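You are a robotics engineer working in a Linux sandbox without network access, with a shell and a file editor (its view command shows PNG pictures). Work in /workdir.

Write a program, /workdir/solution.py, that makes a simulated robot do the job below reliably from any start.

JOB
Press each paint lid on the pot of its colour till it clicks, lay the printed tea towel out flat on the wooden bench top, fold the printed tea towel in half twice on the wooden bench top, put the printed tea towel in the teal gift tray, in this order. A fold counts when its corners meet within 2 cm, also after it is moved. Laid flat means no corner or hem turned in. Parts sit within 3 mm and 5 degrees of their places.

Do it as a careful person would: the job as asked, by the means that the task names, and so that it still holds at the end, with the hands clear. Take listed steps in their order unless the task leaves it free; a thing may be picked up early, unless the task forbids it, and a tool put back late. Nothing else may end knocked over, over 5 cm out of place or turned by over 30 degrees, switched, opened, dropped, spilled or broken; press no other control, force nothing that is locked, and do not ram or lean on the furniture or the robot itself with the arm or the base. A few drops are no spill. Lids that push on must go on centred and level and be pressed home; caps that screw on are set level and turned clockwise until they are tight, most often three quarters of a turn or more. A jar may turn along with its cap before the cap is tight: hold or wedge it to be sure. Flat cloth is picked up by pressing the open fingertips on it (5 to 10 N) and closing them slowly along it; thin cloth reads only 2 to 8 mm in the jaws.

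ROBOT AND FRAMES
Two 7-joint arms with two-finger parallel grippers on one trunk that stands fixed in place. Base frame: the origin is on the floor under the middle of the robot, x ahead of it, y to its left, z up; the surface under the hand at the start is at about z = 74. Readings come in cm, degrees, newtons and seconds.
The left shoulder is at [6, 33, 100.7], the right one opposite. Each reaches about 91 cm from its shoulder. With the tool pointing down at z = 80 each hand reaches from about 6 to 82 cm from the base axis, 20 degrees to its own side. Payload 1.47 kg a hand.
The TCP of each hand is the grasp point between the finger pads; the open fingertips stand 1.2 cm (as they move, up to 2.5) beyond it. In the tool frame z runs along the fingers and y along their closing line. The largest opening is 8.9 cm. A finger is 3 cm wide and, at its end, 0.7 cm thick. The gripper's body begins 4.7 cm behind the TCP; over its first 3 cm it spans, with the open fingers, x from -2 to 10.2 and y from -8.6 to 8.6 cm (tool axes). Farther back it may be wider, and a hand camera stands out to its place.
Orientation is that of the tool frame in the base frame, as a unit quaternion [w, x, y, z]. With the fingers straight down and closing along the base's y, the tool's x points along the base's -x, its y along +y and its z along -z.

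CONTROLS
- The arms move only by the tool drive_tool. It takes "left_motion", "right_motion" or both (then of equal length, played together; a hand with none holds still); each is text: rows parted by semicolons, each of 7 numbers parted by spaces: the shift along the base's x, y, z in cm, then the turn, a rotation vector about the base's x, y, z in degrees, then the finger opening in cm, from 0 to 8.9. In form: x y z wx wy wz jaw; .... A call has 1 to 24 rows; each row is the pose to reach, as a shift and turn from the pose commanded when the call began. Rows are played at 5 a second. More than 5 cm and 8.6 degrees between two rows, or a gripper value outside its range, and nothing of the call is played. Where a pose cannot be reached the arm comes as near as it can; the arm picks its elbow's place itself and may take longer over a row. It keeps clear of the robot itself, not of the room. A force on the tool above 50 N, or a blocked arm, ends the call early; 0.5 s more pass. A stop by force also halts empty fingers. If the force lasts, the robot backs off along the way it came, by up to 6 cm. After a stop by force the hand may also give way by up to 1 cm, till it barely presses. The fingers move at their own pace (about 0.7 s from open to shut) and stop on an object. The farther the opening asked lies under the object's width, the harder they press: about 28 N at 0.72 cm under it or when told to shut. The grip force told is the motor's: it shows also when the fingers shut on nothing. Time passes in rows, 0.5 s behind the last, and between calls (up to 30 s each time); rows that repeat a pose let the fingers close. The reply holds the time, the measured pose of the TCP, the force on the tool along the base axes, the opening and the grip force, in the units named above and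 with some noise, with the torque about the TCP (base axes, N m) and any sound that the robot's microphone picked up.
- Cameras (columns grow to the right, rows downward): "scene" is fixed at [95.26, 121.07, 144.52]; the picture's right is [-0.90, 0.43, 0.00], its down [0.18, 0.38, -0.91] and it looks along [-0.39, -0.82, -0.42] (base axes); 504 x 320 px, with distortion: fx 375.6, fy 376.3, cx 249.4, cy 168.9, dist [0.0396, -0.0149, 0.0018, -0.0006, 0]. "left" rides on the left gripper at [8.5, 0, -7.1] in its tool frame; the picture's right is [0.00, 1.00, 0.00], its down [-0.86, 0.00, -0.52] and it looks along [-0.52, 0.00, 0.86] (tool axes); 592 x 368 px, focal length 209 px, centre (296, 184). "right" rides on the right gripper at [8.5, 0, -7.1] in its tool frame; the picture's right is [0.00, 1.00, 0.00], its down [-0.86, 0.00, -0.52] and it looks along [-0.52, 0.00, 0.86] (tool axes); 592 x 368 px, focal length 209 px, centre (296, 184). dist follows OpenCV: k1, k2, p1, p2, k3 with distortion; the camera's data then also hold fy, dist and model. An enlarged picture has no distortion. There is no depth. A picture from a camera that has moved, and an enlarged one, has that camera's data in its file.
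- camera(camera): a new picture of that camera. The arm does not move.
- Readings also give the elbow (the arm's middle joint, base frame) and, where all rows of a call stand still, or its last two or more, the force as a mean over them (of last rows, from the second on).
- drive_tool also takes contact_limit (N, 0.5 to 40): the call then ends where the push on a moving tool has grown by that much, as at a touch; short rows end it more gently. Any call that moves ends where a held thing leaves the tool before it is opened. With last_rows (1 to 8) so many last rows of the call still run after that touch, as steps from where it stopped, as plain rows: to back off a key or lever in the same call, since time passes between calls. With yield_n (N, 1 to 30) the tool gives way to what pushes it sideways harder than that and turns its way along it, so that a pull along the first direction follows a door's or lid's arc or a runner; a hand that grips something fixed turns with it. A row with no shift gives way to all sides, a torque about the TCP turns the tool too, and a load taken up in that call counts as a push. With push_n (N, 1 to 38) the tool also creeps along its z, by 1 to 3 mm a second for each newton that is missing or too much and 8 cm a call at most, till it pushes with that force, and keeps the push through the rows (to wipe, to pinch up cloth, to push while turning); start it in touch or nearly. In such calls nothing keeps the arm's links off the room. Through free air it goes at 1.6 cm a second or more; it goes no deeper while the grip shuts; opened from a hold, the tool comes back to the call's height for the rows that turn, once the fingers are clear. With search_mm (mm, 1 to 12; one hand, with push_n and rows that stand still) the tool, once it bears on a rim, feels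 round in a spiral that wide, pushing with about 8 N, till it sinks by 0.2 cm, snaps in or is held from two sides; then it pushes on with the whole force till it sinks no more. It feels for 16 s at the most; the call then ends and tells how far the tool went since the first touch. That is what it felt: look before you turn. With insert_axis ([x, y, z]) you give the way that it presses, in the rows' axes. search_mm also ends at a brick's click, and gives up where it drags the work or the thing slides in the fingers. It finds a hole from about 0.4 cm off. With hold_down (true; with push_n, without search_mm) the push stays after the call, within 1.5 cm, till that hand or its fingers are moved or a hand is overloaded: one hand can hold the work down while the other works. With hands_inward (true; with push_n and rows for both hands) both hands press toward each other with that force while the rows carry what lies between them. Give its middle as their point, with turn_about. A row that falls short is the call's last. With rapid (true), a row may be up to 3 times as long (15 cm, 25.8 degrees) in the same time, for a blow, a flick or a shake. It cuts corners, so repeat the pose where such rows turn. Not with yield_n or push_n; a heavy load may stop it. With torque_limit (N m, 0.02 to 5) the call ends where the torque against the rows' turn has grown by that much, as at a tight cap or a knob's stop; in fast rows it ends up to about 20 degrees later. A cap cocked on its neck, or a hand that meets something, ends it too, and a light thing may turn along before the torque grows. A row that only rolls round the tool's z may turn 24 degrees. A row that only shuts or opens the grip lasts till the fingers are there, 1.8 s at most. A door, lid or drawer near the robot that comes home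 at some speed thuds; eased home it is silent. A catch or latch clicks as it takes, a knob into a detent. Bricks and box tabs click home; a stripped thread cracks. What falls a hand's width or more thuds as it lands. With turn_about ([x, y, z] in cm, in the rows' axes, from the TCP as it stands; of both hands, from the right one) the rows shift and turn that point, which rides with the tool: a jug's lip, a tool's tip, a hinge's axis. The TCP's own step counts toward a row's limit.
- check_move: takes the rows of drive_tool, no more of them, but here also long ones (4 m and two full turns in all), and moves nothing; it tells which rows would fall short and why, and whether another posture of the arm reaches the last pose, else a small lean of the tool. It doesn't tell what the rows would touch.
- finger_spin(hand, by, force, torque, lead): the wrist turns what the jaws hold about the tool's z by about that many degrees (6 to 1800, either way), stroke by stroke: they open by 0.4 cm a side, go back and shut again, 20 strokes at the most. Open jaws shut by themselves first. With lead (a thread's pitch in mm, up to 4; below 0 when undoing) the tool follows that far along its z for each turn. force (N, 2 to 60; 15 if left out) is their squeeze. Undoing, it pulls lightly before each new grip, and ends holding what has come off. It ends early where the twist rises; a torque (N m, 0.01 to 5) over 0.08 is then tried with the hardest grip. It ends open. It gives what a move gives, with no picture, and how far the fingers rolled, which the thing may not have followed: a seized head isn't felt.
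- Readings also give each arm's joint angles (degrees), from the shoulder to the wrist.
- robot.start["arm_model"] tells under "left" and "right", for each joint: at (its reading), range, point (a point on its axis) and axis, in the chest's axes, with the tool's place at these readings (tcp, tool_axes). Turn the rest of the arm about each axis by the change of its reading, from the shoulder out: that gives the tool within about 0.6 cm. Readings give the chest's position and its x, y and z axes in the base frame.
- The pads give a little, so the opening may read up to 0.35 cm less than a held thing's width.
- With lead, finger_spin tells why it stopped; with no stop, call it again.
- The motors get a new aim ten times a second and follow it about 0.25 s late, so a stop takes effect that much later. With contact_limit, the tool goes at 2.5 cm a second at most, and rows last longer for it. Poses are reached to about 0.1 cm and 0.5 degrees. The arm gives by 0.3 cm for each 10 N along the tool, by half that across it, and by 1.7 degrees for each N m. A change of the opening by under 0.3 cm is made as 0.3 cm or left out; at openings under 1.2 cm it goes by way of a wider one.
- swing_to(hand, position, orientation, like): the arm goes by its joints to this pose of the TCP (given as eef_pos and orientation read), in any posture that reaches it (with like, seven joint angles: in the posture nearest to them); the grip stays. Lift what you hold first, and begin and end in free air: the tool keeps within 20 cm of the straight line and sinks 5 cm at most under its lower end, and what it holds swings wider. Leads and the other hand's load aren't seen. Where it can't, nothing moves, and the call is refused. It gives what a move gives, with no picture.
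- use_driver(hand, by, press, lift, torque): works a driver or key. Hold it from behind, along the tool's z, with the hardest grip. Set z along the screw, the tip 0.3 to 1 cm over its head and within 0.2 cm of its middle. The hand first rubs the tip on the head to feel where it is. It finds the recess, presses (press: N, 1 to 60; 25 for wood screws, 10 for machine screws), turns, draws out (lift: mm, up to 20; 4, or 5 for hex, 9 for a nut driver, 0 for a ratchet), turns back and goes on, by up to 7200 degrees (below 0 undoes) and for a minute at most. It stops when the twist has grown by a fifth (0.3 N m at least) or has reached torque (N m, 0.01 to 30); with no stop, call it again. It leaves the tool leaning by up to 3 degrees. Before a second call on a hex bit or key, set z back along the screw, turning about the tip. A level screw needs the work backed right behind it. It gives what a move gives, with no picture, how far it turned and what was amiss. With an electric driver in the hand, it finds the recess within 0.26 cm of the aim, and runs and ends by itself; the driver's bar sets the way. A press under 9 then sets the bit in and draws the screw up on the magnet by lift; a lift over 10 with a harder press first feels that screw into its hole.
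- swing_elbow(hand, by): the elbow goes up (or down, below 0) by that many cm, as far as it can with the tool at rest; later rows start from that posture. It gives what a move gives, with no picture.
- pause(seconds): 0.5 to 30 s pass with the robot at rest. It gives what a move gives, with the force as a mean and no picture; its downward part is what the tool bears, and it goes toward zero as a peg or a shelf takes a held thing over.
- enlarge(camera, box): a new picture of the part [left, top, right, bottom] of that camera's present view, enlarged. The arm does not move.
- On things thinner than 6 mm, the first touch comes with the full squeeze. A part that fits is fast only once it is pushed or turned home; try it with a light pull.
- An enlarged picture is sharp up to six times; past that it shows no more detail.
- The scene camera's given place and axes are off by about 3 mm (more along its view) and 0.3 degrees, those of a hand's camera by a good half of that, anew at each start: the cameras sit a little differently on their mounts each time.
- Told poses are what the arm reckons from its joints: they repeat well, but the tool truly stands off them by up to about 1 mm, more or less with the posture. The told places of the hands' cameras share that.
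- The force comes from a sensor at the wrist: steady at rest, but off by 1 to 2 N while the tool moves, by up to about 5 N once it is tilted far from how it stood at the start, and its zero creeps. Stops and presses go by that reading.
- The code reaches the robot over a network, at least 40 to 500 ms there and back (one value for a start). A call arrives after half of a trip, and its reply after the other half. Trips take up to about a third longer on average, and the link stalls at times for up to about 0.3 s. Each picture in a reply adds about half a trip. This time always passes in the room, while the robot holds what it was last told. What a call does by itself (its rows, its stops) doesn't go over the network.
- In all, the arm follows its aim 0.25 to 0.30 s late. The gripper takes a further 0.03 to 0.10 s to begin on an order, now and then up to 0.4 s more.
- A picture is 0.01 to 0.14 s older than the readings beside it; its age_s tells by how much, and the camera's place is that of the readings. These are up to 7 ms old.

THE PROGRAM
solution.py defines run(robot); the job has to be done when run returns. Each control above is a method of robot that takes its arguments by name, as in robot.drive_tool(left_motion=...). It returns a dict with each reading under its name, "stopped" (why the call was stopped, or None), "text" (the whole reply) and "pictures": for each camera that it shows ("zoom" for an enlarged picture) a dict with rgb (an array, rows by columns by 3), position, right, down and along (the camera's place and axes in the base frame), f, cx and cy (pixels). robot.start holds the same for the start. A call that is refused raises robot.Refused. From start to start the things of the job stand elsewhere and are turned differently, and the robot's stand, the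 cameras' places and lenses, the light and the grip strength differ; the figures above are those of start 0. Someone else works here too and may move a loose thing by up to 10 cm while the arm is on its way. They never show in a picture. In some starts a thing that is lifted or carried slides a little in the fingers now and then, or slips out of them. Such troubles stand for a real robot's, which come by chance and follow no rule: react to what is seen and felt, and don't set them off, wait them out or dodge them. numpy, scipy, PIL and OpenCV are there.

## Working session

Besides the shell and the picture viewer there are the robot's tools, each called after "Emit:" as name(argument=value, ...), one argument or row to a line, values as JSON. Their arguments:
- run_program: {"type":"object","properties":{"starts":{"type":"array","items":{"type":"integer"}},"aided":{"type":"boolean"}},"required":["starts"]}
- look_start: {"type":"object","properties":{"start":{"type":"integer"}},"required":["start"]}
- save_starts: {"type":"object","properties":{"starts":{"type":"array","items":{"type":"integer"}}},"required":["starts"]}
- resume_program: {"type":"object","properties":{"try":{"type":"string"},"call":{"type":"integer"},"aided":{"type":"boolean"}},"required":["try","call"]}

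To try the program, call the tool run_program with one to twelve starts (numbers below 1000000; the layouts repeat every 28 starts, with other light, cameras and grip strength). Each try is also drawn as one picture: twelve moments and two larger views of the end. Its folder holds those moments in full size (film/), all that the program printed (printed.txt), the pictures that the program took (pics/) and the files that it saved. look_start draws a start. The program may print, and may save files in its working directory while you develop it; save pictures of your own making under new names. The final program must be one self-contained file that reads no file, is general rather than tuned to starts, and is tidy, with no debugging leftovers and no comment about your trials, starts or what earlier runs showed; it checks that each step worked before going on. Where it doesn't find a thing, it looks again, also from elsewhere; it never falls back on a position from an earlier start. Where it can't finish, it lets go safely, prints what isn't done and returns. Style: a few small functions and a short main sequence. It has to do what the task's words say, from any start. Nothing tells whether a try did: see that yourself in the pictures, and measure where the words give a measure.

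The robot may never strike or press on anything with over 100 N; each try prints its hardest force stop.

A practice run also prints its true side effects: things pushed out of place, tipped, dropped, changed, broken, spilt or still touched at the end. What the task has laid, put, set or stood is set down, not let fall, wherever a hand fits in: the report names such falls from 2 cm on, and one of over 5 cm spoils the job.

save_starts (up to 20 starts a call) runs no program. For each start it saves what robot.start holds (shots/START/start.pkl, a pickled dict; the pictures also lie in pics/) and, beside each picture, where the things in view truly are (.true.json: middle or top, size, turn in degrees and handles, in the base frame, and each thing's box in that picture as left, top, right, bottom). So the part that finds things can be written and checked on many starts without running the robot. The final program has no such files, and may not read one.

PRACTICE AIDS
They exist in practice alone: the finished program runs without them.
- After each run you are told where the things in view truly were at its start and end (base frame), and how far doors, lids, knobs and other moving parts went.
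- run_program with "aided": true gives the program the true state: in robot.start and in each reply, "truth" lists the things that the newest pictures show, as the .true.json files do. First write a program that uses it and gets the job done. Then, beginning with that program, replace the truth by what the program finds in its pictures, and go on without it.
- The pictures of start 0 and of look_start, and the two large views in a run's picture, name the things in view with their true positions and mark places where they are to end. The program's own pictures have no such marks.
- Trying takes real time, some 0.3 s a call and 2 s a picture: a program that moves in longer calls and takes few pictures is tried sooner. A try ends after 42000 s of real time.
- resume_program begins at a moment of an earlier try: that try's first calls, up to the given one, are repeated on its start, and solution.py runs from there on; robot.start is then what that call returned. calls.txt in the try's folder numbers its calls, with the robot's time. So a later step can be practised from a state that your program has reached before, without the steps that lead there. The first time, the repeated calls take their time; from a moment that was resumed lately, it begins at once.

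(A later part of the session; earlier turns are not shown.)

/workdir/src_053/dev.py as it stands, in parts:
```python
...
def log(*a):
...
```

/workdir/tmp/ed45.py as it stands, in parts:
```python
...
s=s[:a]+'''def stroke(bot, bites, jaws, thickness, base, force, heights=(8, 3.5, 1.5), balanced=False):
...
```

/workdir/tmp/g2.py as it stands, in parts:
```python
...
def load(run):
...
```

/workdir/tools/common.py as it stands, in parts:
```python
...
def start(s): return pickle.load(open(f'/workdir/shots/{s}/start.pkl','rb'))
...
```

View /workdir/tmp/a.png

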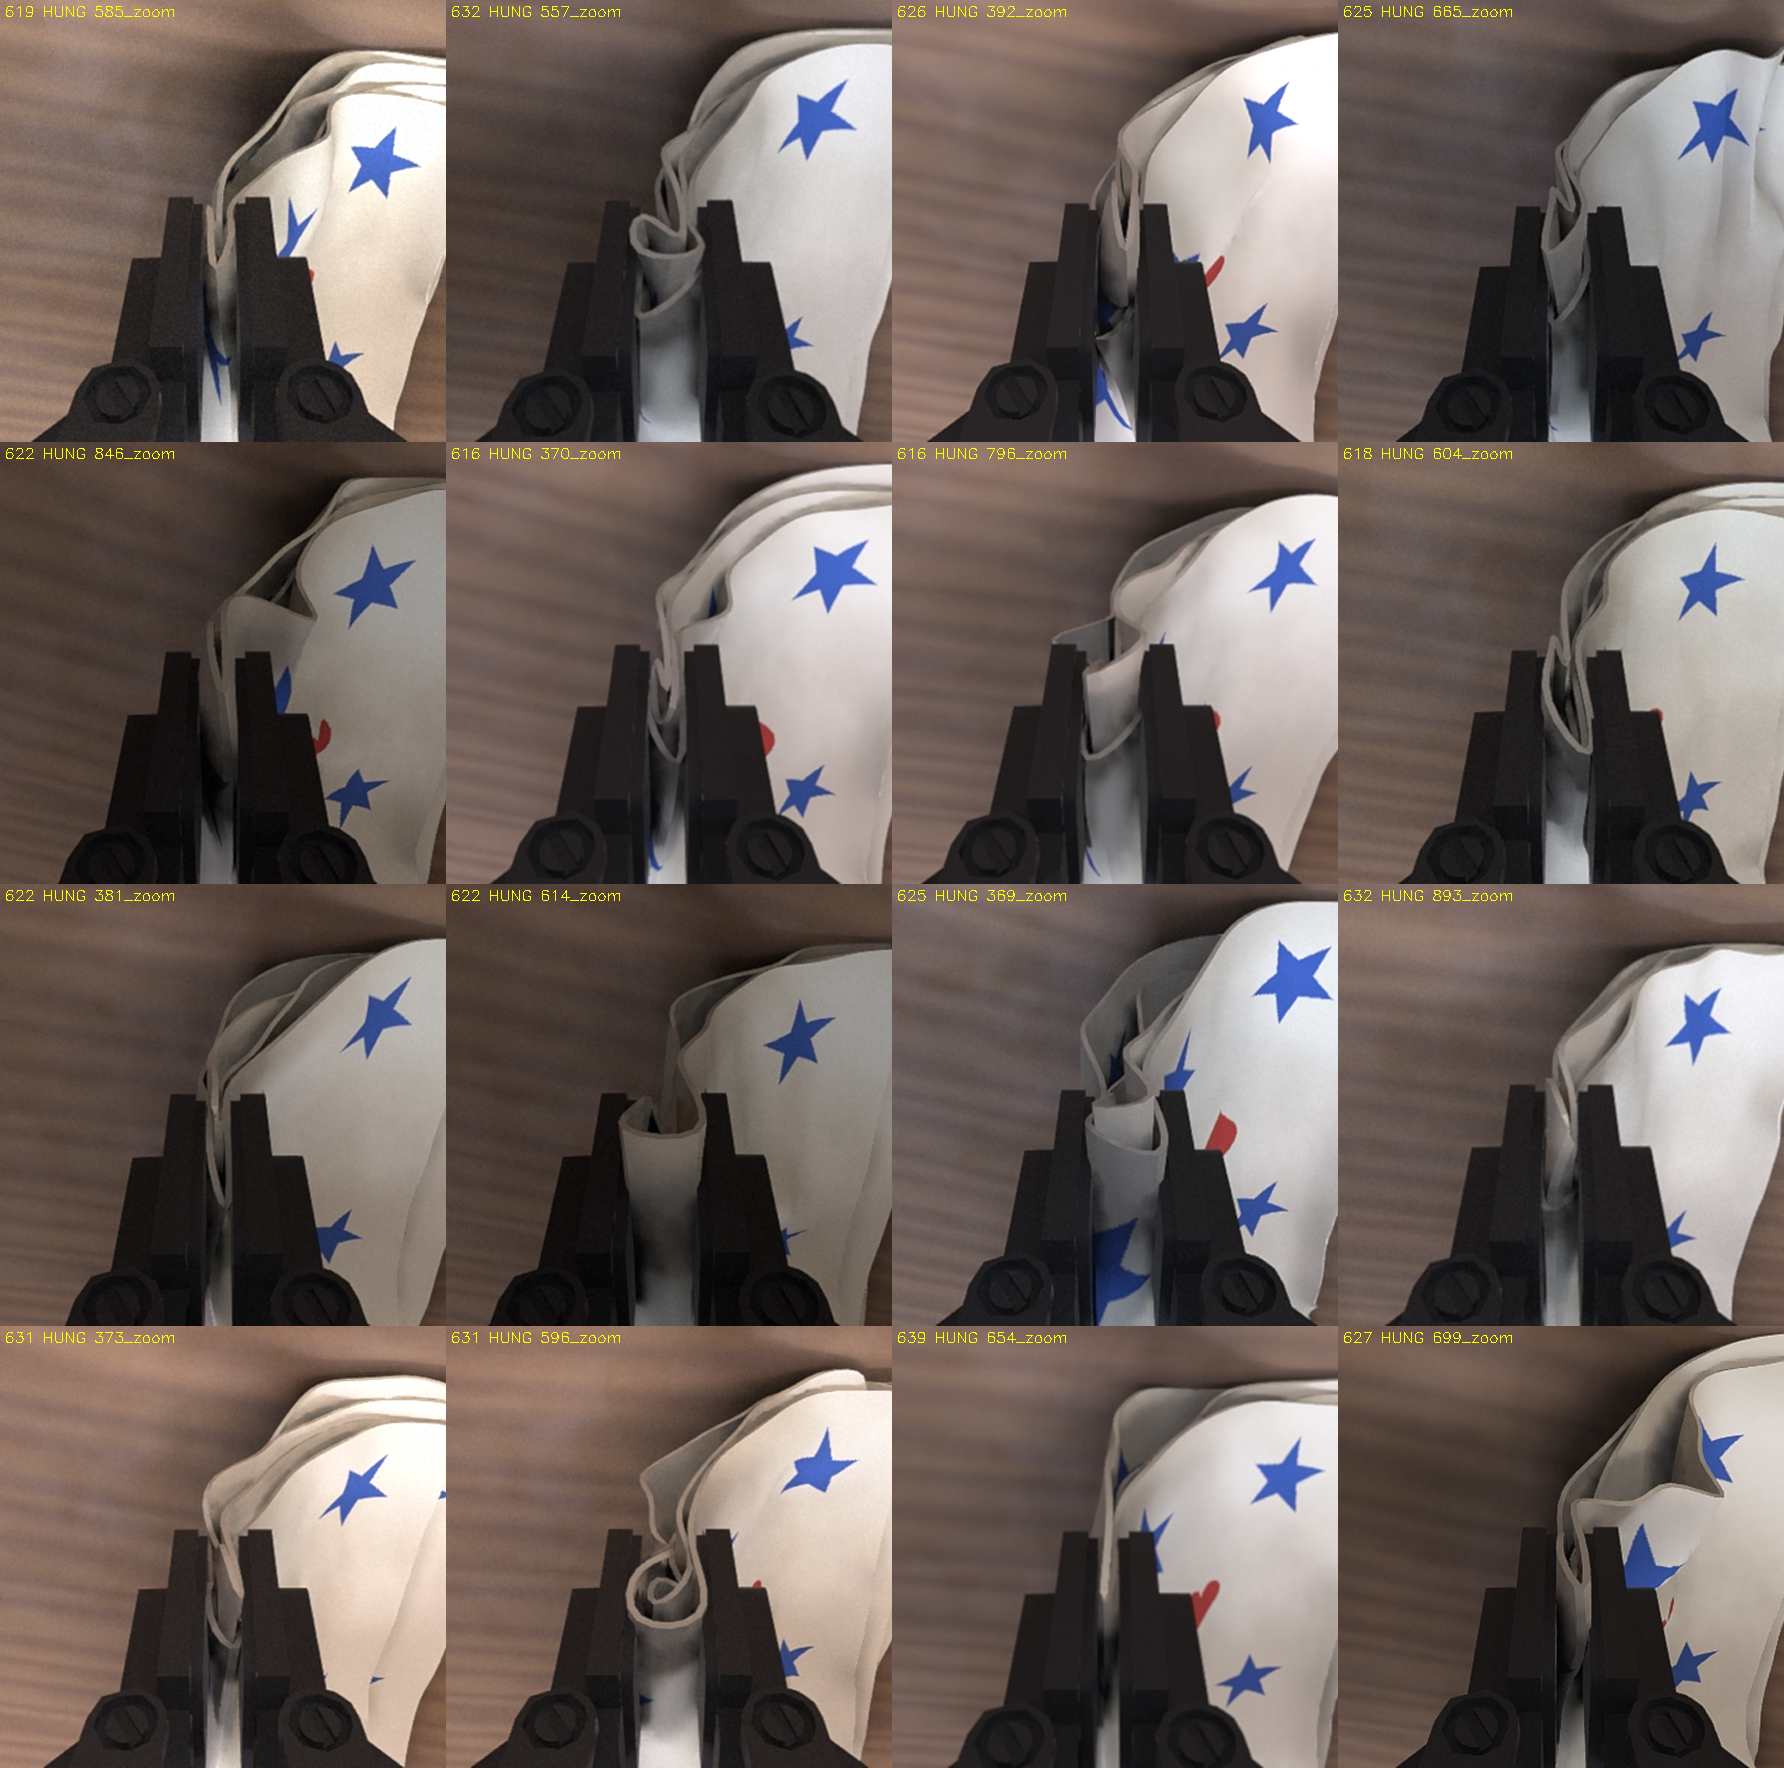

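```bash
cd /workdir; cat src/base.py; cat src/geom.py | head -70; python - <<'EOF'
import pickle,glob
f=sorted(glob.glob('/workdir/shots/*/start.pkl'))[0]; s=pickle.load(open(f,'rb')); print(f)
import pprint; pprint.pprint(s['arm_model'],width=200)
EOF
```

```text
import collections
import contextlib
import itertools

import cv2
import numpy as np
from scipy import ndimage as ndi
from scipy.spatial.transform import Rotation as Rot

HANDS = ("left", "right")
OTHER = {"left": "right", "right": "left"}
SIDE = {"left": 1.0, "right": -1.0}
SHOULDER = {"left": np.array([6.0, 33.0, 100.7]), "right": np.array([6.0, -33.0, 100.7])}
OPEN = 8.9
TOP = 74.0
TIP = 2.45
STRAIGHT = 23.0
DOWN = Rot.from_matrix(np.diag([-1.0, 1.0, -1.0]))


def vec(*a):
    return np.array(a, float)


def norm(v):
    return np.linalg.norm(v, axis=-1)


def unit(v):
    return v / max(norm(v), 1e-9)


def heading(v):
    return np.degrees(np.arctan2(v[1], v[0]))


def toward(angle):
    return vec(np.cos(np.radians(angle)), np.sin(np.radians(angle)))


def right_of(v):
    return vec(v[1], -v[0])


def nearest_turn(angle, near, period=360):
    return near + (angle - near + period / 2) % period - period / 2


def tip_length(jaw):
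    """How far the fingertips stand beyond the TCP at this opening."""
    return np.sqrt(5.5 ** 2 - (jaw / 2 - 0.9) ** 2) - 3.0


def pose(xy, z, yaw=180.0, lean=(0.0, 0.0)):
    """Fingertip place, turn about the tool and the lean of the fingers (degrees toward base x and y)."""
    return vec(xy[0], xy[1], z, yaw, lean[0], lean[1])


def rotation(p):
    return Rot.from_rotvec([p[5], -p[4], 0], degrees=True) * Rot.from_euler("z", p[3], degrees=True) * DOWN


def pointing(p):
    tilt = np.radians(norm(p[4:]))
    return vec(*(unit(p[4:]) * np.sin(tilt)), -np.cos(tilt))


def advance(p, distance):
    return p + vec(*(distance * pointing(p)), 0, 0, 0)


def tcp(p):
    return advance(p, -TIP)[:3]


def stretch(hand, p):
    """Distance from shoulder to wrist; the straight arm spans 64.9 cm."""
    z = pointing(p)
    v = p[:3] - (24.7 + TIP) * z - SHOULDER[hand]
    return np.hypot(v @ z, norm(v - (v @ z) * z) - 7.6)


def reachable(hand, p, limit=62.5):
    """The pose, leaning toward or away from the shoulder as far as it takes to reach it."""
    p = p.copy()
    out = p[:2] - SHOULDER[hand][:2]
    p[4:] -= unit(out) * max(0, 19 - norm(out) - 0.5 * (p[2] - TOP)) / 0.3
    for _ in range(40):
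        if stretch(hand, p) > limit:
            p[4:] += 2 * unit(out)
    return p


def motion(a, b):
    """Shift of the TCP and rotation vector that lead from one pose to another."""
    return vec(*(tcp(b) - tcp(a)), *(rotation(b) * rotation(a).inv()).as_rotvec(degrees=True))


def subdivided(paths, step, turn):
    """The hands' paths in equally many short steps."""
    dense = {h: path[:1] for h, path in paths.items()}
    for legs in zip(*(zip(path, path[1:]) for path in paths.values())):
        n = int(max(max(norm(b[:3] - a[:3]) / step, norm(tcp(b) - tcp(a)) / 4.7, norm(b[3:] - a[3:]) / turn) for a, b in legs)) + 1
        while max(norm(motion(p, p + (b - a) / n)[3:]) for a, b in legs for p in (a, b - (b - a) / n)) > turn + 0.4:
            n += 1
        for h, (a, b) in zip(paths, legs):
            dense[h] += list(np.linspace(a, b, n + 1)[1:])
    return dense


class Setback(Exception):
    """A step did not work; the scene has to be looked at again."""


class Bot:
    def __init__(self, robot):
        self.robot = robot
        self.state = robot.start
        self.gains = {h: white_balance(robot.start["pictures"][h]) for h in HANDS}
        self.jaw = {h: min(OPEN, robot.start[h + "_width"]) if robot.start[h + "_finger_force"] < 3 else 0.0 for h in HANDS}

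    def pose(self, h):
        w, x, y, z = self.state[h + "_orientation"]
        turn = Rot.from_quat([x, y, z, w])
        z = turn.apply([0, 0, 1])
        lean = unit(z[:2]) * np.degrees(np.arccos(np.clip(-z[2], -1, 1)))
        ahead = (Rot.from_rotvec([lean[1], -lean[0], 0], degrees=True).inv() * turn).apply([-1, 0, 0])
        tip = vec(*self.state[h + "_eef_pos"]) + TIP * z
        wound = 180 + SIDE[h] * self.state[h + "_joint angles"][6] + heading(tip - SHOULDER[h])
        return pose(tip, tip[2], nearest_turn(heading(ahead), wound), lean)

    def force(self, h):
        return vec(*self.state[h + "_wrist_force"])

    def wrench(self, h):
        return vec(*self.force(h), *self.state[h + "_ft_torque"])

    def width(self, h):
        return self.state[h + "_width"]

    def heard(self, *sounds):
        return any(s in line for line in self.state["text"].splitlines() if line.startswith("heard") for s in sounds)

    def play(self, rows, **options):
        text = {h + "_motion": "; ".join(" ".join("%.3f" % v for v in r) for r in rs) for h, rs in rows.items()}
        self.state = self.robot.drive_tool(**text, **options)
        self.jaw.update({h: rs[-1][6] for h, rs in rows.items()})
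        return self.state

    def follow(self, paths, jaw=None, step=4.5, turn=8.0, **options):
        """Moves the hands together through their lists of poses, and goes on where an elbow was only late in making way."""
        ahead = subdivided({h: [self.pose(h), *path] for h, path in paths.items()}, step, turn)
        jaws = self.jaw | (jaw if isinstance(jaw, dict) else {} if jaw is None else dict.fromkeys(paths, jaw))
        delays = 0
        while len(next(iter(ahead.values()))) > 1:
            if self.play({h: [[*motion(ps[0], p), jaws[h]] for p in ps[1:25]] for h, ps in ahead.items()}, **options)["stopped"]:
                break
            if not self.misses({h: ps[:25][-1] for h, ps in ahead.items()}):
                ahead = {h: ps[24:] for h, ps in ahead.items()}
            elif "would meet" in self.state["text"] and delays < 3:
                for h in ahead if "robot's body" in self.state["text"] else ():
                    self.lift_elbow(h)
                done = np.argmin(sum(norm(np.array(ps[:-1][:24])[:, :3] - self.pose(h)[:3]) for h, ps in ahead.items()))
                ahead = subdivided({h: [self.pose(h), *ps[done + 1:]] for h, ps in ahead.items()}, step, turn)
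                delays += 1
            else:
                break
        return self.state

    def misses(self, poses):
        return any(norm(self.pose(h)[:3] - p[:3]) > 2.5 for h, p in poses.items())

    def go(self, h, *poses, **kw):
        return self.follow({h: poses}, **kw)

    def settle(self, h, goal):
        for _ in range(4):
            if norm(self.pose(h)[:2] - goal[:2]) > 0.04:
                self.go(h, goal)

    def shift(self, h, by, **kw):
        return self.go(h, self.pose(h) + vec(*by, 0, 0, 0), **kw)

    def fingers(self, hands, *jaws, **options):
        return self.play({h: [[0, 0, 0, 0, 0, 0, j] for j in jaws] for h in hands}, **options)

    def relax(self, h):
        """Brings the elbow up; in free air also back, if it has bent through the straight posture or wound round the shoulder."""
        joints = vec(*self.state[h + "_joint angles"])
        like = joints + max(0, STRAIGHT - joints[3]) * vec(0, -1.1, 0, 2, 0, -0.9, 0)
        turn = heading(self.pose(h)[:2] - SHOULDER[h][:2])
        wrist = SIDE[h] * (self.pose(h)[3] - 180 - turn)
        if abs(joints[2]) > 100 or abs(wrist - joints[6]) > 30:
            like[[0, 1, 2, 4, 6]] = -SIDE[h] * turn, like[1] * np.cos(np.radians(joints[2])), 0, 0, wrist
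        with contextlib.suppress(self.robot.Refused):
            if any(like != joints) and self.pose(h)[2] > TOP + 7:
                log("RELAX", h, joints)
                self.state = self.robot.swing_to(hand=h, position=self.state[h + "_eef_pos"], orientation=self.state[h + "_orientation"], like=like.tolist())
        self.lift_elbow(h)

    def lift_elbow(self, h):
        with contextlib.suppress(self.robot.Refused):
            self.state = self.robot.swing_elbow(hand=h, by=15)

    def look(self, cam, box=None):
        if box is None:
            pic = self.robot.camera(camera=cam)["pictures"][cam]
        else:
            pic = self.robot.enlarge(camera=cam, box=list(box))["pictures"]["zoom"]
        return pic | {"rgb": np.uint8(np.minimum(pic["rgb"] * self.gains.get(cam, 1.0), 255))}


def project(pic, points):
    d = np.asarray(points, float) - pic["position"]
    depth = np.maximum(d @ pic["along"], 1e-3)
    return np.stack([pic["cx"] + pic["f"] * (d @ pic["right"]) / depth,
                     pic["cy"] + pic["f"] * (d @ pic["down"]) / depth], -1) - 0.5


def locate(pic, pixels, z):
    """Where the rays of these pixels meet the level plane at height z."""
    px = np.asarray(pixels, float) + 0.5
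    ray = (pic["along"] + (px[..., :1] - pic["cx"]) / pic["f"] * pic["right"]
           + (px[..., 1:] - pic["cy"]) / pic["f"] * pic["down"])
    return pic["position"] + ray * (z - pic["position"][2]) / np.minimum(ray[..., 2:], -1e-3)


def sample(image, pixels):
    px = np.float32(pixels)
    return cv2.remap(image, px[..., 0], px[..., 1], cv2.INTER_LINEAR)


def lab(rgb):
    return cv2.cvtColor(np.float32(rgb) / 255, cv2.COLOR_RGB2Lab)


class Plan:
    """A picture redrawn as seen from above on the level z; rows run along x, columns along y."""

    def __init__(self, pic, z, low, high, cell):
        self.low, self.cell = np.asarray(low, float), cell
        x, y = np.meshgrid(*(np.arange(a, b, cell) for a, b in zip(low, high)), indexing="ij")
        self.xy = np.dstack([x, y])
        px = project(pic, np.dstack([x, y, np.full(x.shape, z)]))
        self.rgb = sample(np.float32(pic["rgb"]), px)
        self.seen = sample(np.ones(pic["rgb"].shape[:2], np.float32), px) > 0.99

    def around(self, image, radius):
        """The image's values at this distance from each cell, in 16 directions."""
        shifts = [toward(a) * radius / self.cell for a in np.arange(16) * 22.5]
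        return np.array([cv2.warpAffine(image, np.float32([[1, 0, -v], [0, 1, -u]]), image.shape[1::-1]) for u, v in shifts])

    def peaks(self, score, least, apart):
        """Cells where the score peaks, the best one last."""
        top = (score == ndi.maximum_filter(score, int(2 * apart / self.cell))) & (score > least)
        return sorted(zip(*np.nonzero(top)), key=lambda i: score[i])


def white_balance(pic):
    """Gains that give the bench top, which fills most of the picture, its usual colour."""
    plan = Plan(pic, TOP, (35, -50), (85, 25), 0.5)
    wood = plan.rgb[plan.seen & (plan.rgb[..., 0] > np.maximum(plan.rgb[..., 1], 70))] + 5
    gains = vec(1.26, 1, 0.84) / np.median(wood / wood[:, 1:2], 0) if len(wood) else np.ones(3)
    return gains / gains.min()


def maximise(score, guess, spread, rounds=12, count=300):
    """Cross-entropy search; score rates a whole array of candidates at once."""
    random = np.random.default_rng(0)
    best, cover = np.asarray(guess, float), np.diag(np.square(spread, dtype=float))
    for _ in range(rounds):
        tries = np.vstack([best, random.multivariate_normal(best, cover, count)])
        elite = tries[np.argsort(-score(tries))[:count // 8]]
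        cover = 0.3 * cover + 0.7 * np.cov(elite.T)
        best = elite[0]
    return best
/workdir/shots/0/start.pkl
{'left': {'at': [28.35, -3.34, 2.57, 114.79, 0.15, 68.55, -149.14],
          'axis': [[0.0, 0.0, -1.0], [0.4749, 0.88, 0.0], [0.0512, -0.0277, -0.9983], [0.5139, 0.8578, 0.0026], [-0.7989, 0.4775, 0.3658], [0.5131, 0.8584, 0.0001], [0.0001, -0.0002, 1.0]],
          'point': [[6.0, 33.0, 0.0], [6.0, 33.0, 0.0], [4.5, 33.81, 29.25], [8.99, 31.12, 29.56], [38.78, 13.29, 24.24], [38.78, 13.29, 24.24], [45.3, 9.39, 14.54]],
          'range': [[-175.0, 175.0], [-116.0, 118.0], [-175.0, 175.0], [-3.0, 181.0], [-175.0, 175.0], [-95.0, 178.0], [-175.0, 175.0]],
          'slides': [False, False, False, False, False, False, False],
          'tcp': [45.3, 9.4, -0.44],
          'tool_axes': [[-1.0, 0.0001, 0.0001], [0.0001, 1.0, 0.0002], [-0.0001, 0.0002, -1.0]]},
 'right': {'at': [73.64, -17.37, -61.55, 116.37, -15.93, 72.68, -162.05],
           'axis': [[0.0, 0.0, 1.0], [-0.9595, 0.2816, 0.0], [-0.0841, -0.2864, 0.9544], [-0.2208, 0.9393, 0.2625], [0.9079, 0.2963, -0.2966], [-0.3101, 0.9507, 0.0004], [0.001, 0.0008, -1.0]],
           'point': [[6.0, -33.0, 0.0], [6.0, -33.0, 0.0], [3.54, -41.39, 27.96], [8.64, -40.4, 28.71], [42.5, -31.59, 25.67], [42.5, -31.59, 25.67], [49.73, -29.23, 15.98]],
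           'range': [[-175.0, 175.0], [-116.0, 118.0], [-175.0, 175.0], [-3.0, 181.0], [-175.0, 175.0], [-95.0, 178.0], [-175.0, 175.0]],
           'slides': [False, False, False, False, False, False, False],
           'tcp': [49.75, -29.22, 1.0],
           'tool_axes': [[-1.0, -0.002, -0.001], [-0.002, 1.0, 0.0008], [0.001, 0.0008, -1.0]]}}
```

View /workdir/runs/053_start639/film.png

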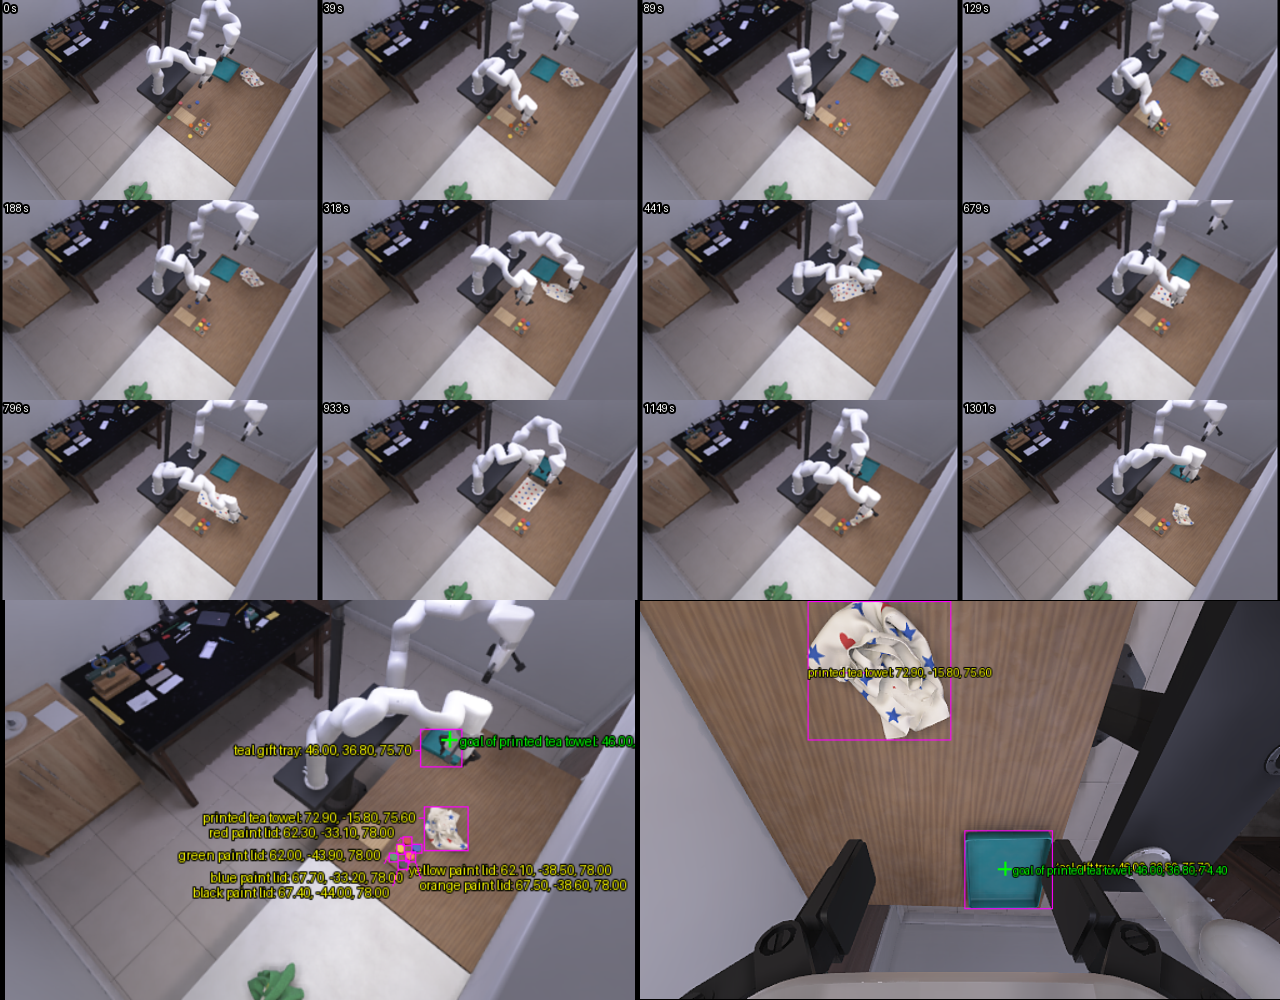

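```bash
cd /workdir; cat > tmp/g3.py <<'EOF'
import re,glob,sys
for d in sorted(glob.glob(f'/workdir/runs/{sys.argv[1]}_start*')):
    L=open(d+'/log.txt').read().split('\n'); w=t=0; out=[]; w0=t0=0
    for l in L:
        m=re.match(r'#\d+ \[(\d+)\](?: t=([\d.]+))?',l)
        if m: w=int(m[1]); t=float(m[2] or t); continue
        k=l.split(' ')[0]
        if k in('VIEW_flat','FETCHED','TIP','EARS','NOTE','COMBED','SETBACK','JUDGE','FINAL','CHECK','CORNERS','JUDGED'):
            tag={'VIEW_flat':'V'+''.join(x[:2] for x in l.split()[2:4]),'SETBACK':'!'+l[8:32].replace(' ','_'),'CHECK':'\n   #','NOTE':'U'}.get(k,k[:5])
            out.append('%s:%d'%(tag,w-w0)); w0=w
    print(d[-3:],' '.join(out))
EOF
python tmp/g3.py 053
```

```text
616 
   #:238 VFaNo:6 FETCH:131 TIP:136 EARS:123 U:117 COMBE:79 VTr90:9 U:83 COMBE:93 VTr90:6 CORNE:127 JUDGE:201 JUDGE:199 FINAL:549 
   #:0 VFaNo:6 FETCH:214 TIP:183 EARS:126 U:86 COMBE:75 VTr90:5 U:55 COMBE:68 VTr90:5 CORNE:97 JUDGE:185 JUDGE:135 !gross_fold_2_['finish',_:0 
   #:5 VFaNo:4 TIP:135 EARS:108 !stopped_in_row_8_(left_h:82 VFaNo:66 TIP:429 EARS:134 U:82 COMBE:85 VFa90:8 U:65 COMBE:82 VTr90:5 CORNE:116 JUDGE:225 JUDGE:159 FINAL:465 
   #:0 VFaNo:5
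618 !red_the_lid_sits_askew_i:37 
   #:307 VFaNo:6 FETCH:175 TIP:259 EARS:225 U:116 COMBE:100 VFa90:8 U:84 COMBE:87 VTr90:10 CORNE:143 JUDGE:277 JUDGE:228 !gross_fold_2_['finish',_:0 
   #:6 VFaNo:6 TIP:182 EARS:188 EARS:199 U:119 COMBE:101 VFaNo:8 TIP:156 EARS:175 U:86 COMBE:71 VTr90:7 U:72 COMBE:68 VTr90:7 CORNE:92 JUDGE:197 JUDGE:184 FINAL:477 
   #:0 VFaNo:6 FETCH:312 TIP:549 EARS:227 U:122 COMBE:101 VTr90:7
619 
   #:345 VFaNo:6 FETCH:168 TIP:164 EARS:192 U:116 COMBE:94 VFa22:7 U:98 COMBE:77 VTr90:10 CORNE:114 JUDGE:212 JUDGE:239 FINAL:634 
   #:0 VFaNo:6 FETCH:196 TIP:153 EARS:115 U:85 COMBE:90 VFa90:10 U:61 COMBE:60 VTr90:6 CORNE:110 JUDGE:248 JUDGE:142 FINAL:446 
   #:0 VFaNo:5 FETCH:157 TIP:202 TIP:219 TIP:222 TIP:279 !no_two_opposite_corners_:60 VFaNo:9
622 !yellow_the_lid_sits_aske:81 
   #:240 VFaNo:8 FETCH:163 TIP:129 EARS:151 U:114 COMBE:93 VFa90:6 U:85 COMBE:85 VTr90:6 CORNE:114 JUDGE:208 JUDGE:183 FINAL:564 
   #:0 VFaNo:6 FETCH:185 TIP:446 EARS:124 U:89 COMBE:89 VTr90:6 U:58 COMBE:58 VTr90:8 CORNE:96 JUDGE:157 JUDGE:108 FINAL:361 
   #:0 VFaNo:5 FETCH:127 TIP:135 TIP:208 EARS:163 U:106 COMBE:83 VTr90:5 U:83 COMBE:83 VTr90:8 CORNE:119 JUDGE:231 JUDGE:190 FINAL:481 
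   #:0 VFaNo:6
625 
   #:258 VFaNo:5 FETCH:160 TIP:149 EARS:162 U:152 COMBE:106 VFa90:10 U:83 COMBE:89 VTr90:12 CORNE:127 JUDGE:215 JUDGE:229 FINAL:587 
   #:0 VFaNo:7 FETCH:179 TIP:227 TIP:248 TIP:233 TIP:185 EARS:140 U:73 COMBE:53 VFa90:7 U:67 COMBE:69 VFa90:6 U:71 COMBE:82 VTr90:6 CORNE:116 JUDGE:229 JUDGE:245 FINAL:483 
   #:0 VFaNo:6 FETCH:179 TIP:258 TIP:248 EARS:156 EARS:235 !the_fingers_did_not_get_:0 VFaNo:30
626 !red_the_fingers_did_not_:26 
   #:288 VFaNo:10 FETCH:145 TIP:161 EARS:201 EARS:114 U:151 COMBE:85 VFa90:11 U:86 COMBE:82 VTr90:7 CORNE:128 JUDGE:263 JUDGE:257 FINAL:610 
   #:0 VFaNo:6 FETCH:199 TIP:163 EARS:149 U:96 COMBE:68 VFa90:6 U:71 COMBE:65 VFa90:6 U:68 COMBE:55 VTr90:9 CORNE:107 !gross_fold_1_['fold_alon:0 
   #:17 VFaNo:5 TIP:154 EARS:153 U:136 COMBE:95 VFa22:9 U:94 COMBE:80 VFa90:11 U:97 COMBE:85 VTr90:10 CORNE:139 !gross_fold_1_['fold_alon:0 
   #:5 VFaNo:6 TIP:194 TIP:257 EARS:204 EARS:246 U:155 COMBE:119 VFaNo:14
627 !red_the_fingers_did_not_:26 !yellow_the_lid_sits_aske:60 !blue_the_lid_sits_askew_:108 
   #:122 VFaNo:5 FETCH:145 TIP:131 TIP:225 EARS:188 U:109 COMBE:96 VFa90:6 U:60 COMBE:69 VTr90:8 CORNE:240 !the_edge_is_out_of_shape:9 
   #:6 VFaNo:5 TIP:187 TIP:262 TIP:235 TIP:281 !no_two_opposite_corners_:58 VFaNo:8 TIP:397 TIP:225 EARS:125 U:81 COMBE:65 VFa90:5 U:55 COMBE:50 VTr90:5 CORNE:84 JUDGE:213 JUDGE:145 FINAL:434 
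   #:0 VFaNo:5 FETCH:159 TIP:147 EARS:166 U:118 COMBE:104 VFa90:8
631 
   #:328 VFaNo:5 FETCH:171 TIP:131 EARS:174 EARS:92 U:124 COMBE:79 VTr90:6 U:85 COMBE:65 VTr90:9 CORNE:146 JUDGE:204 JUDGE:245 FINAL:582 
   #:0 VFaNo:5 FETCH:177 TIP:176 EARS:127 U:86 COMBE:85 VFa90:6 U:67 COMBE:62 VTr90:6 CORNE:104 JUDGE:222 JUDGE:116 FINAL:431 
   #:0 VFaNo:5 FETCH:241 TIP:230 TIP:246 TIP:243 TIP:206 EARS:178 U:124 COMBE:93 VFa90:10
632 !red_the_lid_sits_askew_i:33 !red_the_fingers_did_not_:24 !orange_the_lid_slipped_o:383 !orange_the_pot_is_not_to:39 !black_the_lid_sits_askew:123 
   #:100 VFaNo:6 FETCH:193 TIP:186 EARS:155 EARS:164 U:109 COMBE:87 VFa90:9 U:87 COMBE:98 VTr90:8 CORNE:181 JUDGE:261 JUDGE:269 FINAL:486 
   #:0 VFaNo:6 FETCH:161 TIP:147 EARS:150 U:79 COMBE:68 VFa90:6 !stopped_in_row_1_(left_h:52 VFaFa:42 TIP:162 TIP:211 EARS:153 EARS:169 !the_fingers_did_not_get_:0 VFaNo:31 TIP:149 EARS:174 U:99 COMBE:93 VFa90:6 U:78 COMBE:68 VTr90:7 CORNE:138 JUDGE:245 JUDGE:270 !the_towel_is_not_to_be_s:484 
   #:6 VFaNo:5
634 !green_the_lid_sits_askew:105 
   #:180 VFaNo:5 FETCH:166 TIP:106 EARS:110 EARS:196 EARS:72 U:116 COMBE:101 VFaNo:6 TIP:162 EARS:157 U:96 COMBE:107 VFa90:6 U:75 !stopped_in_row_9_(left_h:78 VFaFa:43 TIP:161 EARS:157 U:108 COMBE:97 VFa90:7 !stopped_in_row_1_(right_:83 VFaFa:81 TIP:233 TIP:196 EARS:152 U:79 COMBE:79 VTr90:5 U:62 COMBE:63 VTr90:5 CORNE:81 JUDGE:145 JUDGE:167 !gross_fold_2_['finish',_:0 
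   #:4 VFaNo:4 TIP:153 EARS:139 U:93 COMBE:88 VFaNo:14 TIP:137 EARS:143 U:111 COMBE:90 VFaNo:6 TIP:145 EARS:134 EARS:163 U:119 COMBE:105 VFaNo:13
635 
   #:290 VFaNo:6 FETCH:150 TIP:147 EARS:174 U:112 COMBE:86 VFa90:6 U:103 COMBE:97 VTr90:6 CORNE:178 !a_hand_fell_short_['fini:226 
   #:8 VFaNo:6 TIP:217 TIP:130 EARS:192 U:127 COMBE:114 VTr90:8 U:76 COMBE:98 VFa90:7 U:94 COMBE:85 VTr90:9 CORNE:129 JUDGE:216 JUDGE:153 !gross_fold_2_['finish',_:0 
   #:5 VFaNo:5 TIP:325 EARS:112 EARS:161 EARS:84 U:109 COMBE:77 VFa90:9 U:63 COMBE:72 VTr90:8 CORNE:150 !gross_fold_1_['fold_alon:0 
   #:20 VFaNo:6 TIP:489 TIP:263 TIP:260 !no_two_opposite_corners_:61 VFaNo:9
639 !orange_the_lid_sits_aske:150 
   #:199 VFaNo:6 FETCH:147 TIP:158 TIP:260 EARS:174 EARS:164 EARS:60 U:82 COMBE:68 VFa90:6 U:62 COMBE:80 VFa90:8 U:71 COMBE:97 VTr90:8 CORNE:159 JUDGE:245 JUDGE:223 !gross_fold_2_['finish',_:0 
   #:5 VFaNo:4 TIP:202 TIP:257 TIP:185 EARS:114 U:84 COMBE:78 VFa90:6 U:62 COMBE:58 VTr90:6 CORNE:90 JUDGE:149 JUDGE:156 FINAL:455 
   #:0 VFaNo:6 FETCH:173 TIP:411 TIP:228 !no_two_opposite_corners_:309 VFaNo:9
```

```bash
cd /workdir; cat > tmp/g4.py <<'EOF'
import re,glob,numpy as np,ast
def tw(l): return np.array([list(map(float,t.split())) for t in re.findall(r'\(([-\d. ]+)\)',l.split('TW')[1].split('xy')[0])])
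np.set_printoptions(precision=1,suppress=True,linewidth=170)
for d in sorted(glob.glob('/workdir/runs/053_start*')):
    L=open(d+'/log.txt').read().split('\n'); o=None
    for i,l in enumerate(L):
        if l.startswith('VIEW_flat') and l.split()[2]=='True':
            c=tw(l); m=c.mean(0); o=[int(np.argmax((c-m)[:,:2]@v)) for v in ((1,-1),(-1,-1),(-1,1),(1,1))]
        if l.startswith('JUDGED'): b=tw(l)[o]
        if l.startswith('HUNG'):
            h=tw(l)[o]; mv=[x for x in L[:i] if ' l n=' in x][-1]; P=[np.array(ast.literal_eval(x)) for x in re.findall(r'n=\d+ (\[[^\]]*\])',mv)]
        if l.startswith('INTRAY'):
            t=tw(l)[o]; tr=np.array(ast.literal_eval(re.findall(r'\[[^\]]*\]',l)[0]))
            print(d[-3:],'hand %.1f %.1f'%(P[0][0]-tr[0],P[0][2]-74),'hang z',h[:,2],'x',h[:,0]-tr[0],'| landed x',t[:,0]-tr[0],'z',t[:,2]-.4,'| bench',-(b[:,1]-b[:,1].mean()))
EOF
python tmp/g4.py
```

```text
616 hand 7.6 18.1 hang z [5.5 5.5 4.2 5.6] x [8.1 8.9 9.1 9.5] | landed x [2.2 4.1 8.9 7.9] z [0.2 0.3 0.1 0.4] | bench [-1.1 -0.4  0.9  0.5]
616 hand 7.5 18.0 hang z [2.2 5.1 4.7 5.5] x [8.1 7.  8.5 9.5] | landed x [7.8 7.5 7.7 8.3] z [0.4 0.1 0.2 0.5] | bench [-0.4  0.2  0.   0.1]
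618 hand 8.1 18.1 hang z [4.6 4.5 4.9 6.6] x [7.4 7.4 8.7 9.3] | landed x [7.8 9.3 9.4 8.1] z [0.1 0.1 1.  1.8] | bench [-0.1  0.4  0.7 -0.8]
619 hand 8.3 18.0 hang z [2.8 2.6 4.  5.4] x [ 8.6  8.5  7.9 10.1] | landed x [7.6 7.6 7.  9.1] z [0.4 0.4 0.4 0.1] | bench [-0.4  0.2 -0.1  0.3]
619 hand 8.3 17.9 hang z [4.6 4.8 4.3 5.4] x [ 9.8  9.7  9.  10.6] | landed x [ 9.1  9.2 10.5  9.6] z [0.9 0.8 0.1 2.2] | bench [-0.6 -0.2  1.1 -0.1]
622 hand 7.3 18.0 hang z [0.8 2.3 2.9 6.2] x [8.5 8.7 9.3 9.2] | landed x [6.1 6.3 8.  7.6] z [0.4 0.1 0.1 1.3] | bench [ 0.4  0.7  0.3 -1.2]
622 hand 7.4 18.0 hang z [4.7 4.8 5.  6.1] x [7.8 8.  7.8 7.8] | landed x [7.1 8.4 9.1 8.3] z [0.1 0.2 0.1 0.1] | bench [-0.4  0.4  0.6 -0.5]
622 hand 7.4 18.1 hang z [5.7 5.4 5.2 6.6] x [7.9 8.4 7.6 8.6] | landed x [6.  7.5 8.2 7.4] z [0.3 0.3 0.1 0.5] | bench [-1.   0.2  0.4  0.6]
625 hand 7.6 18.0 hang z [3.1 3.2 3.3 5.3] x [7.  7.6 8.1 8.5] | landed x [5.6 7.4 8.5 8.3] z [0.1 0.1 0.1 0.2] | bench [-0.7 -0.3  0.8  0.3]
625 hand 7.5 18.1 hang z [5.3 5.  5.3 7.5] x [6.7 7.1 7.4 7.5] | landed x [6.9 8.  8.1 6.7] z [0.6 0.2 0.9 1.3] | bench [-0.2  0.6  0.7 -1.1]
626 hand 7.6 18.0 hang z [4.9 5.6 6.3 6.7] x [ 8.   8.1  8.8 10.4] | landed x [7.9 7.5 8.2 8.2] z [0.1 0.1 0.4 1.3] | bench [-0.1 -0.5  0.2  0.5]
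627 hand 7.7 18.0 hang z [6.5 6.1 5.3 7.1] x [ 6.9  7.9  8.7 10.2] | landed x [5.6 6.6 9.1 7.8] z [0.1 0.2 0.1 0.4] | bench [-0.8 -0.   0.3  0.5]
631 hand 7.9 18.1 hang z [4.1 4.8 3.4 6.2] x [10.2  9.8  9.6  9.5] | landed x [6.8 7.1 8.8 8.5] z [1.  0.8 0.4 0.8] | bench [-0.2 -0.1  1.2 -0.9]
631 hand 7.8 17.9 hang z [2.9 3.3 6.1 6.1] x [7.8 9.  8.1 9.2] | landed x [7.3 8.3 7.4 8.5] z [0.1 0.1 0.4 0.7] | bench [ 0.4  1.2 -1.1 -0.4]
632 hand 6.9 18.0 hang z [4.6 5.  4.7 6.3] x [6.8 7.6 8.1 9. ] | landed x [7.3 7.7 8.6 7.7] z [0.7 0.5 0.8 1.6] | bench [-0.4 -0.1  0.7 -0.2]
632 hand 6.9 18.0 hang z [5.3 5.8 5.8 6.4] x [5.9 5.9 7.8 8.6] | landed x [4.9 7.5 7.7 7.5] z [0.2 0.1 0.6 1.2] | bench [-0.1  0.1  0.1 -0.1]
639 hand 7.2 18.0 hang z [2.  2.7 4.  5.4] x [6.8 8.7 8.2 8.6] | landed x [5.8 6.3 6.6 6.7] z [0.1 0.7 0.2 2. ] | bench [-0.8  0.5  0.5 -0.3]
```

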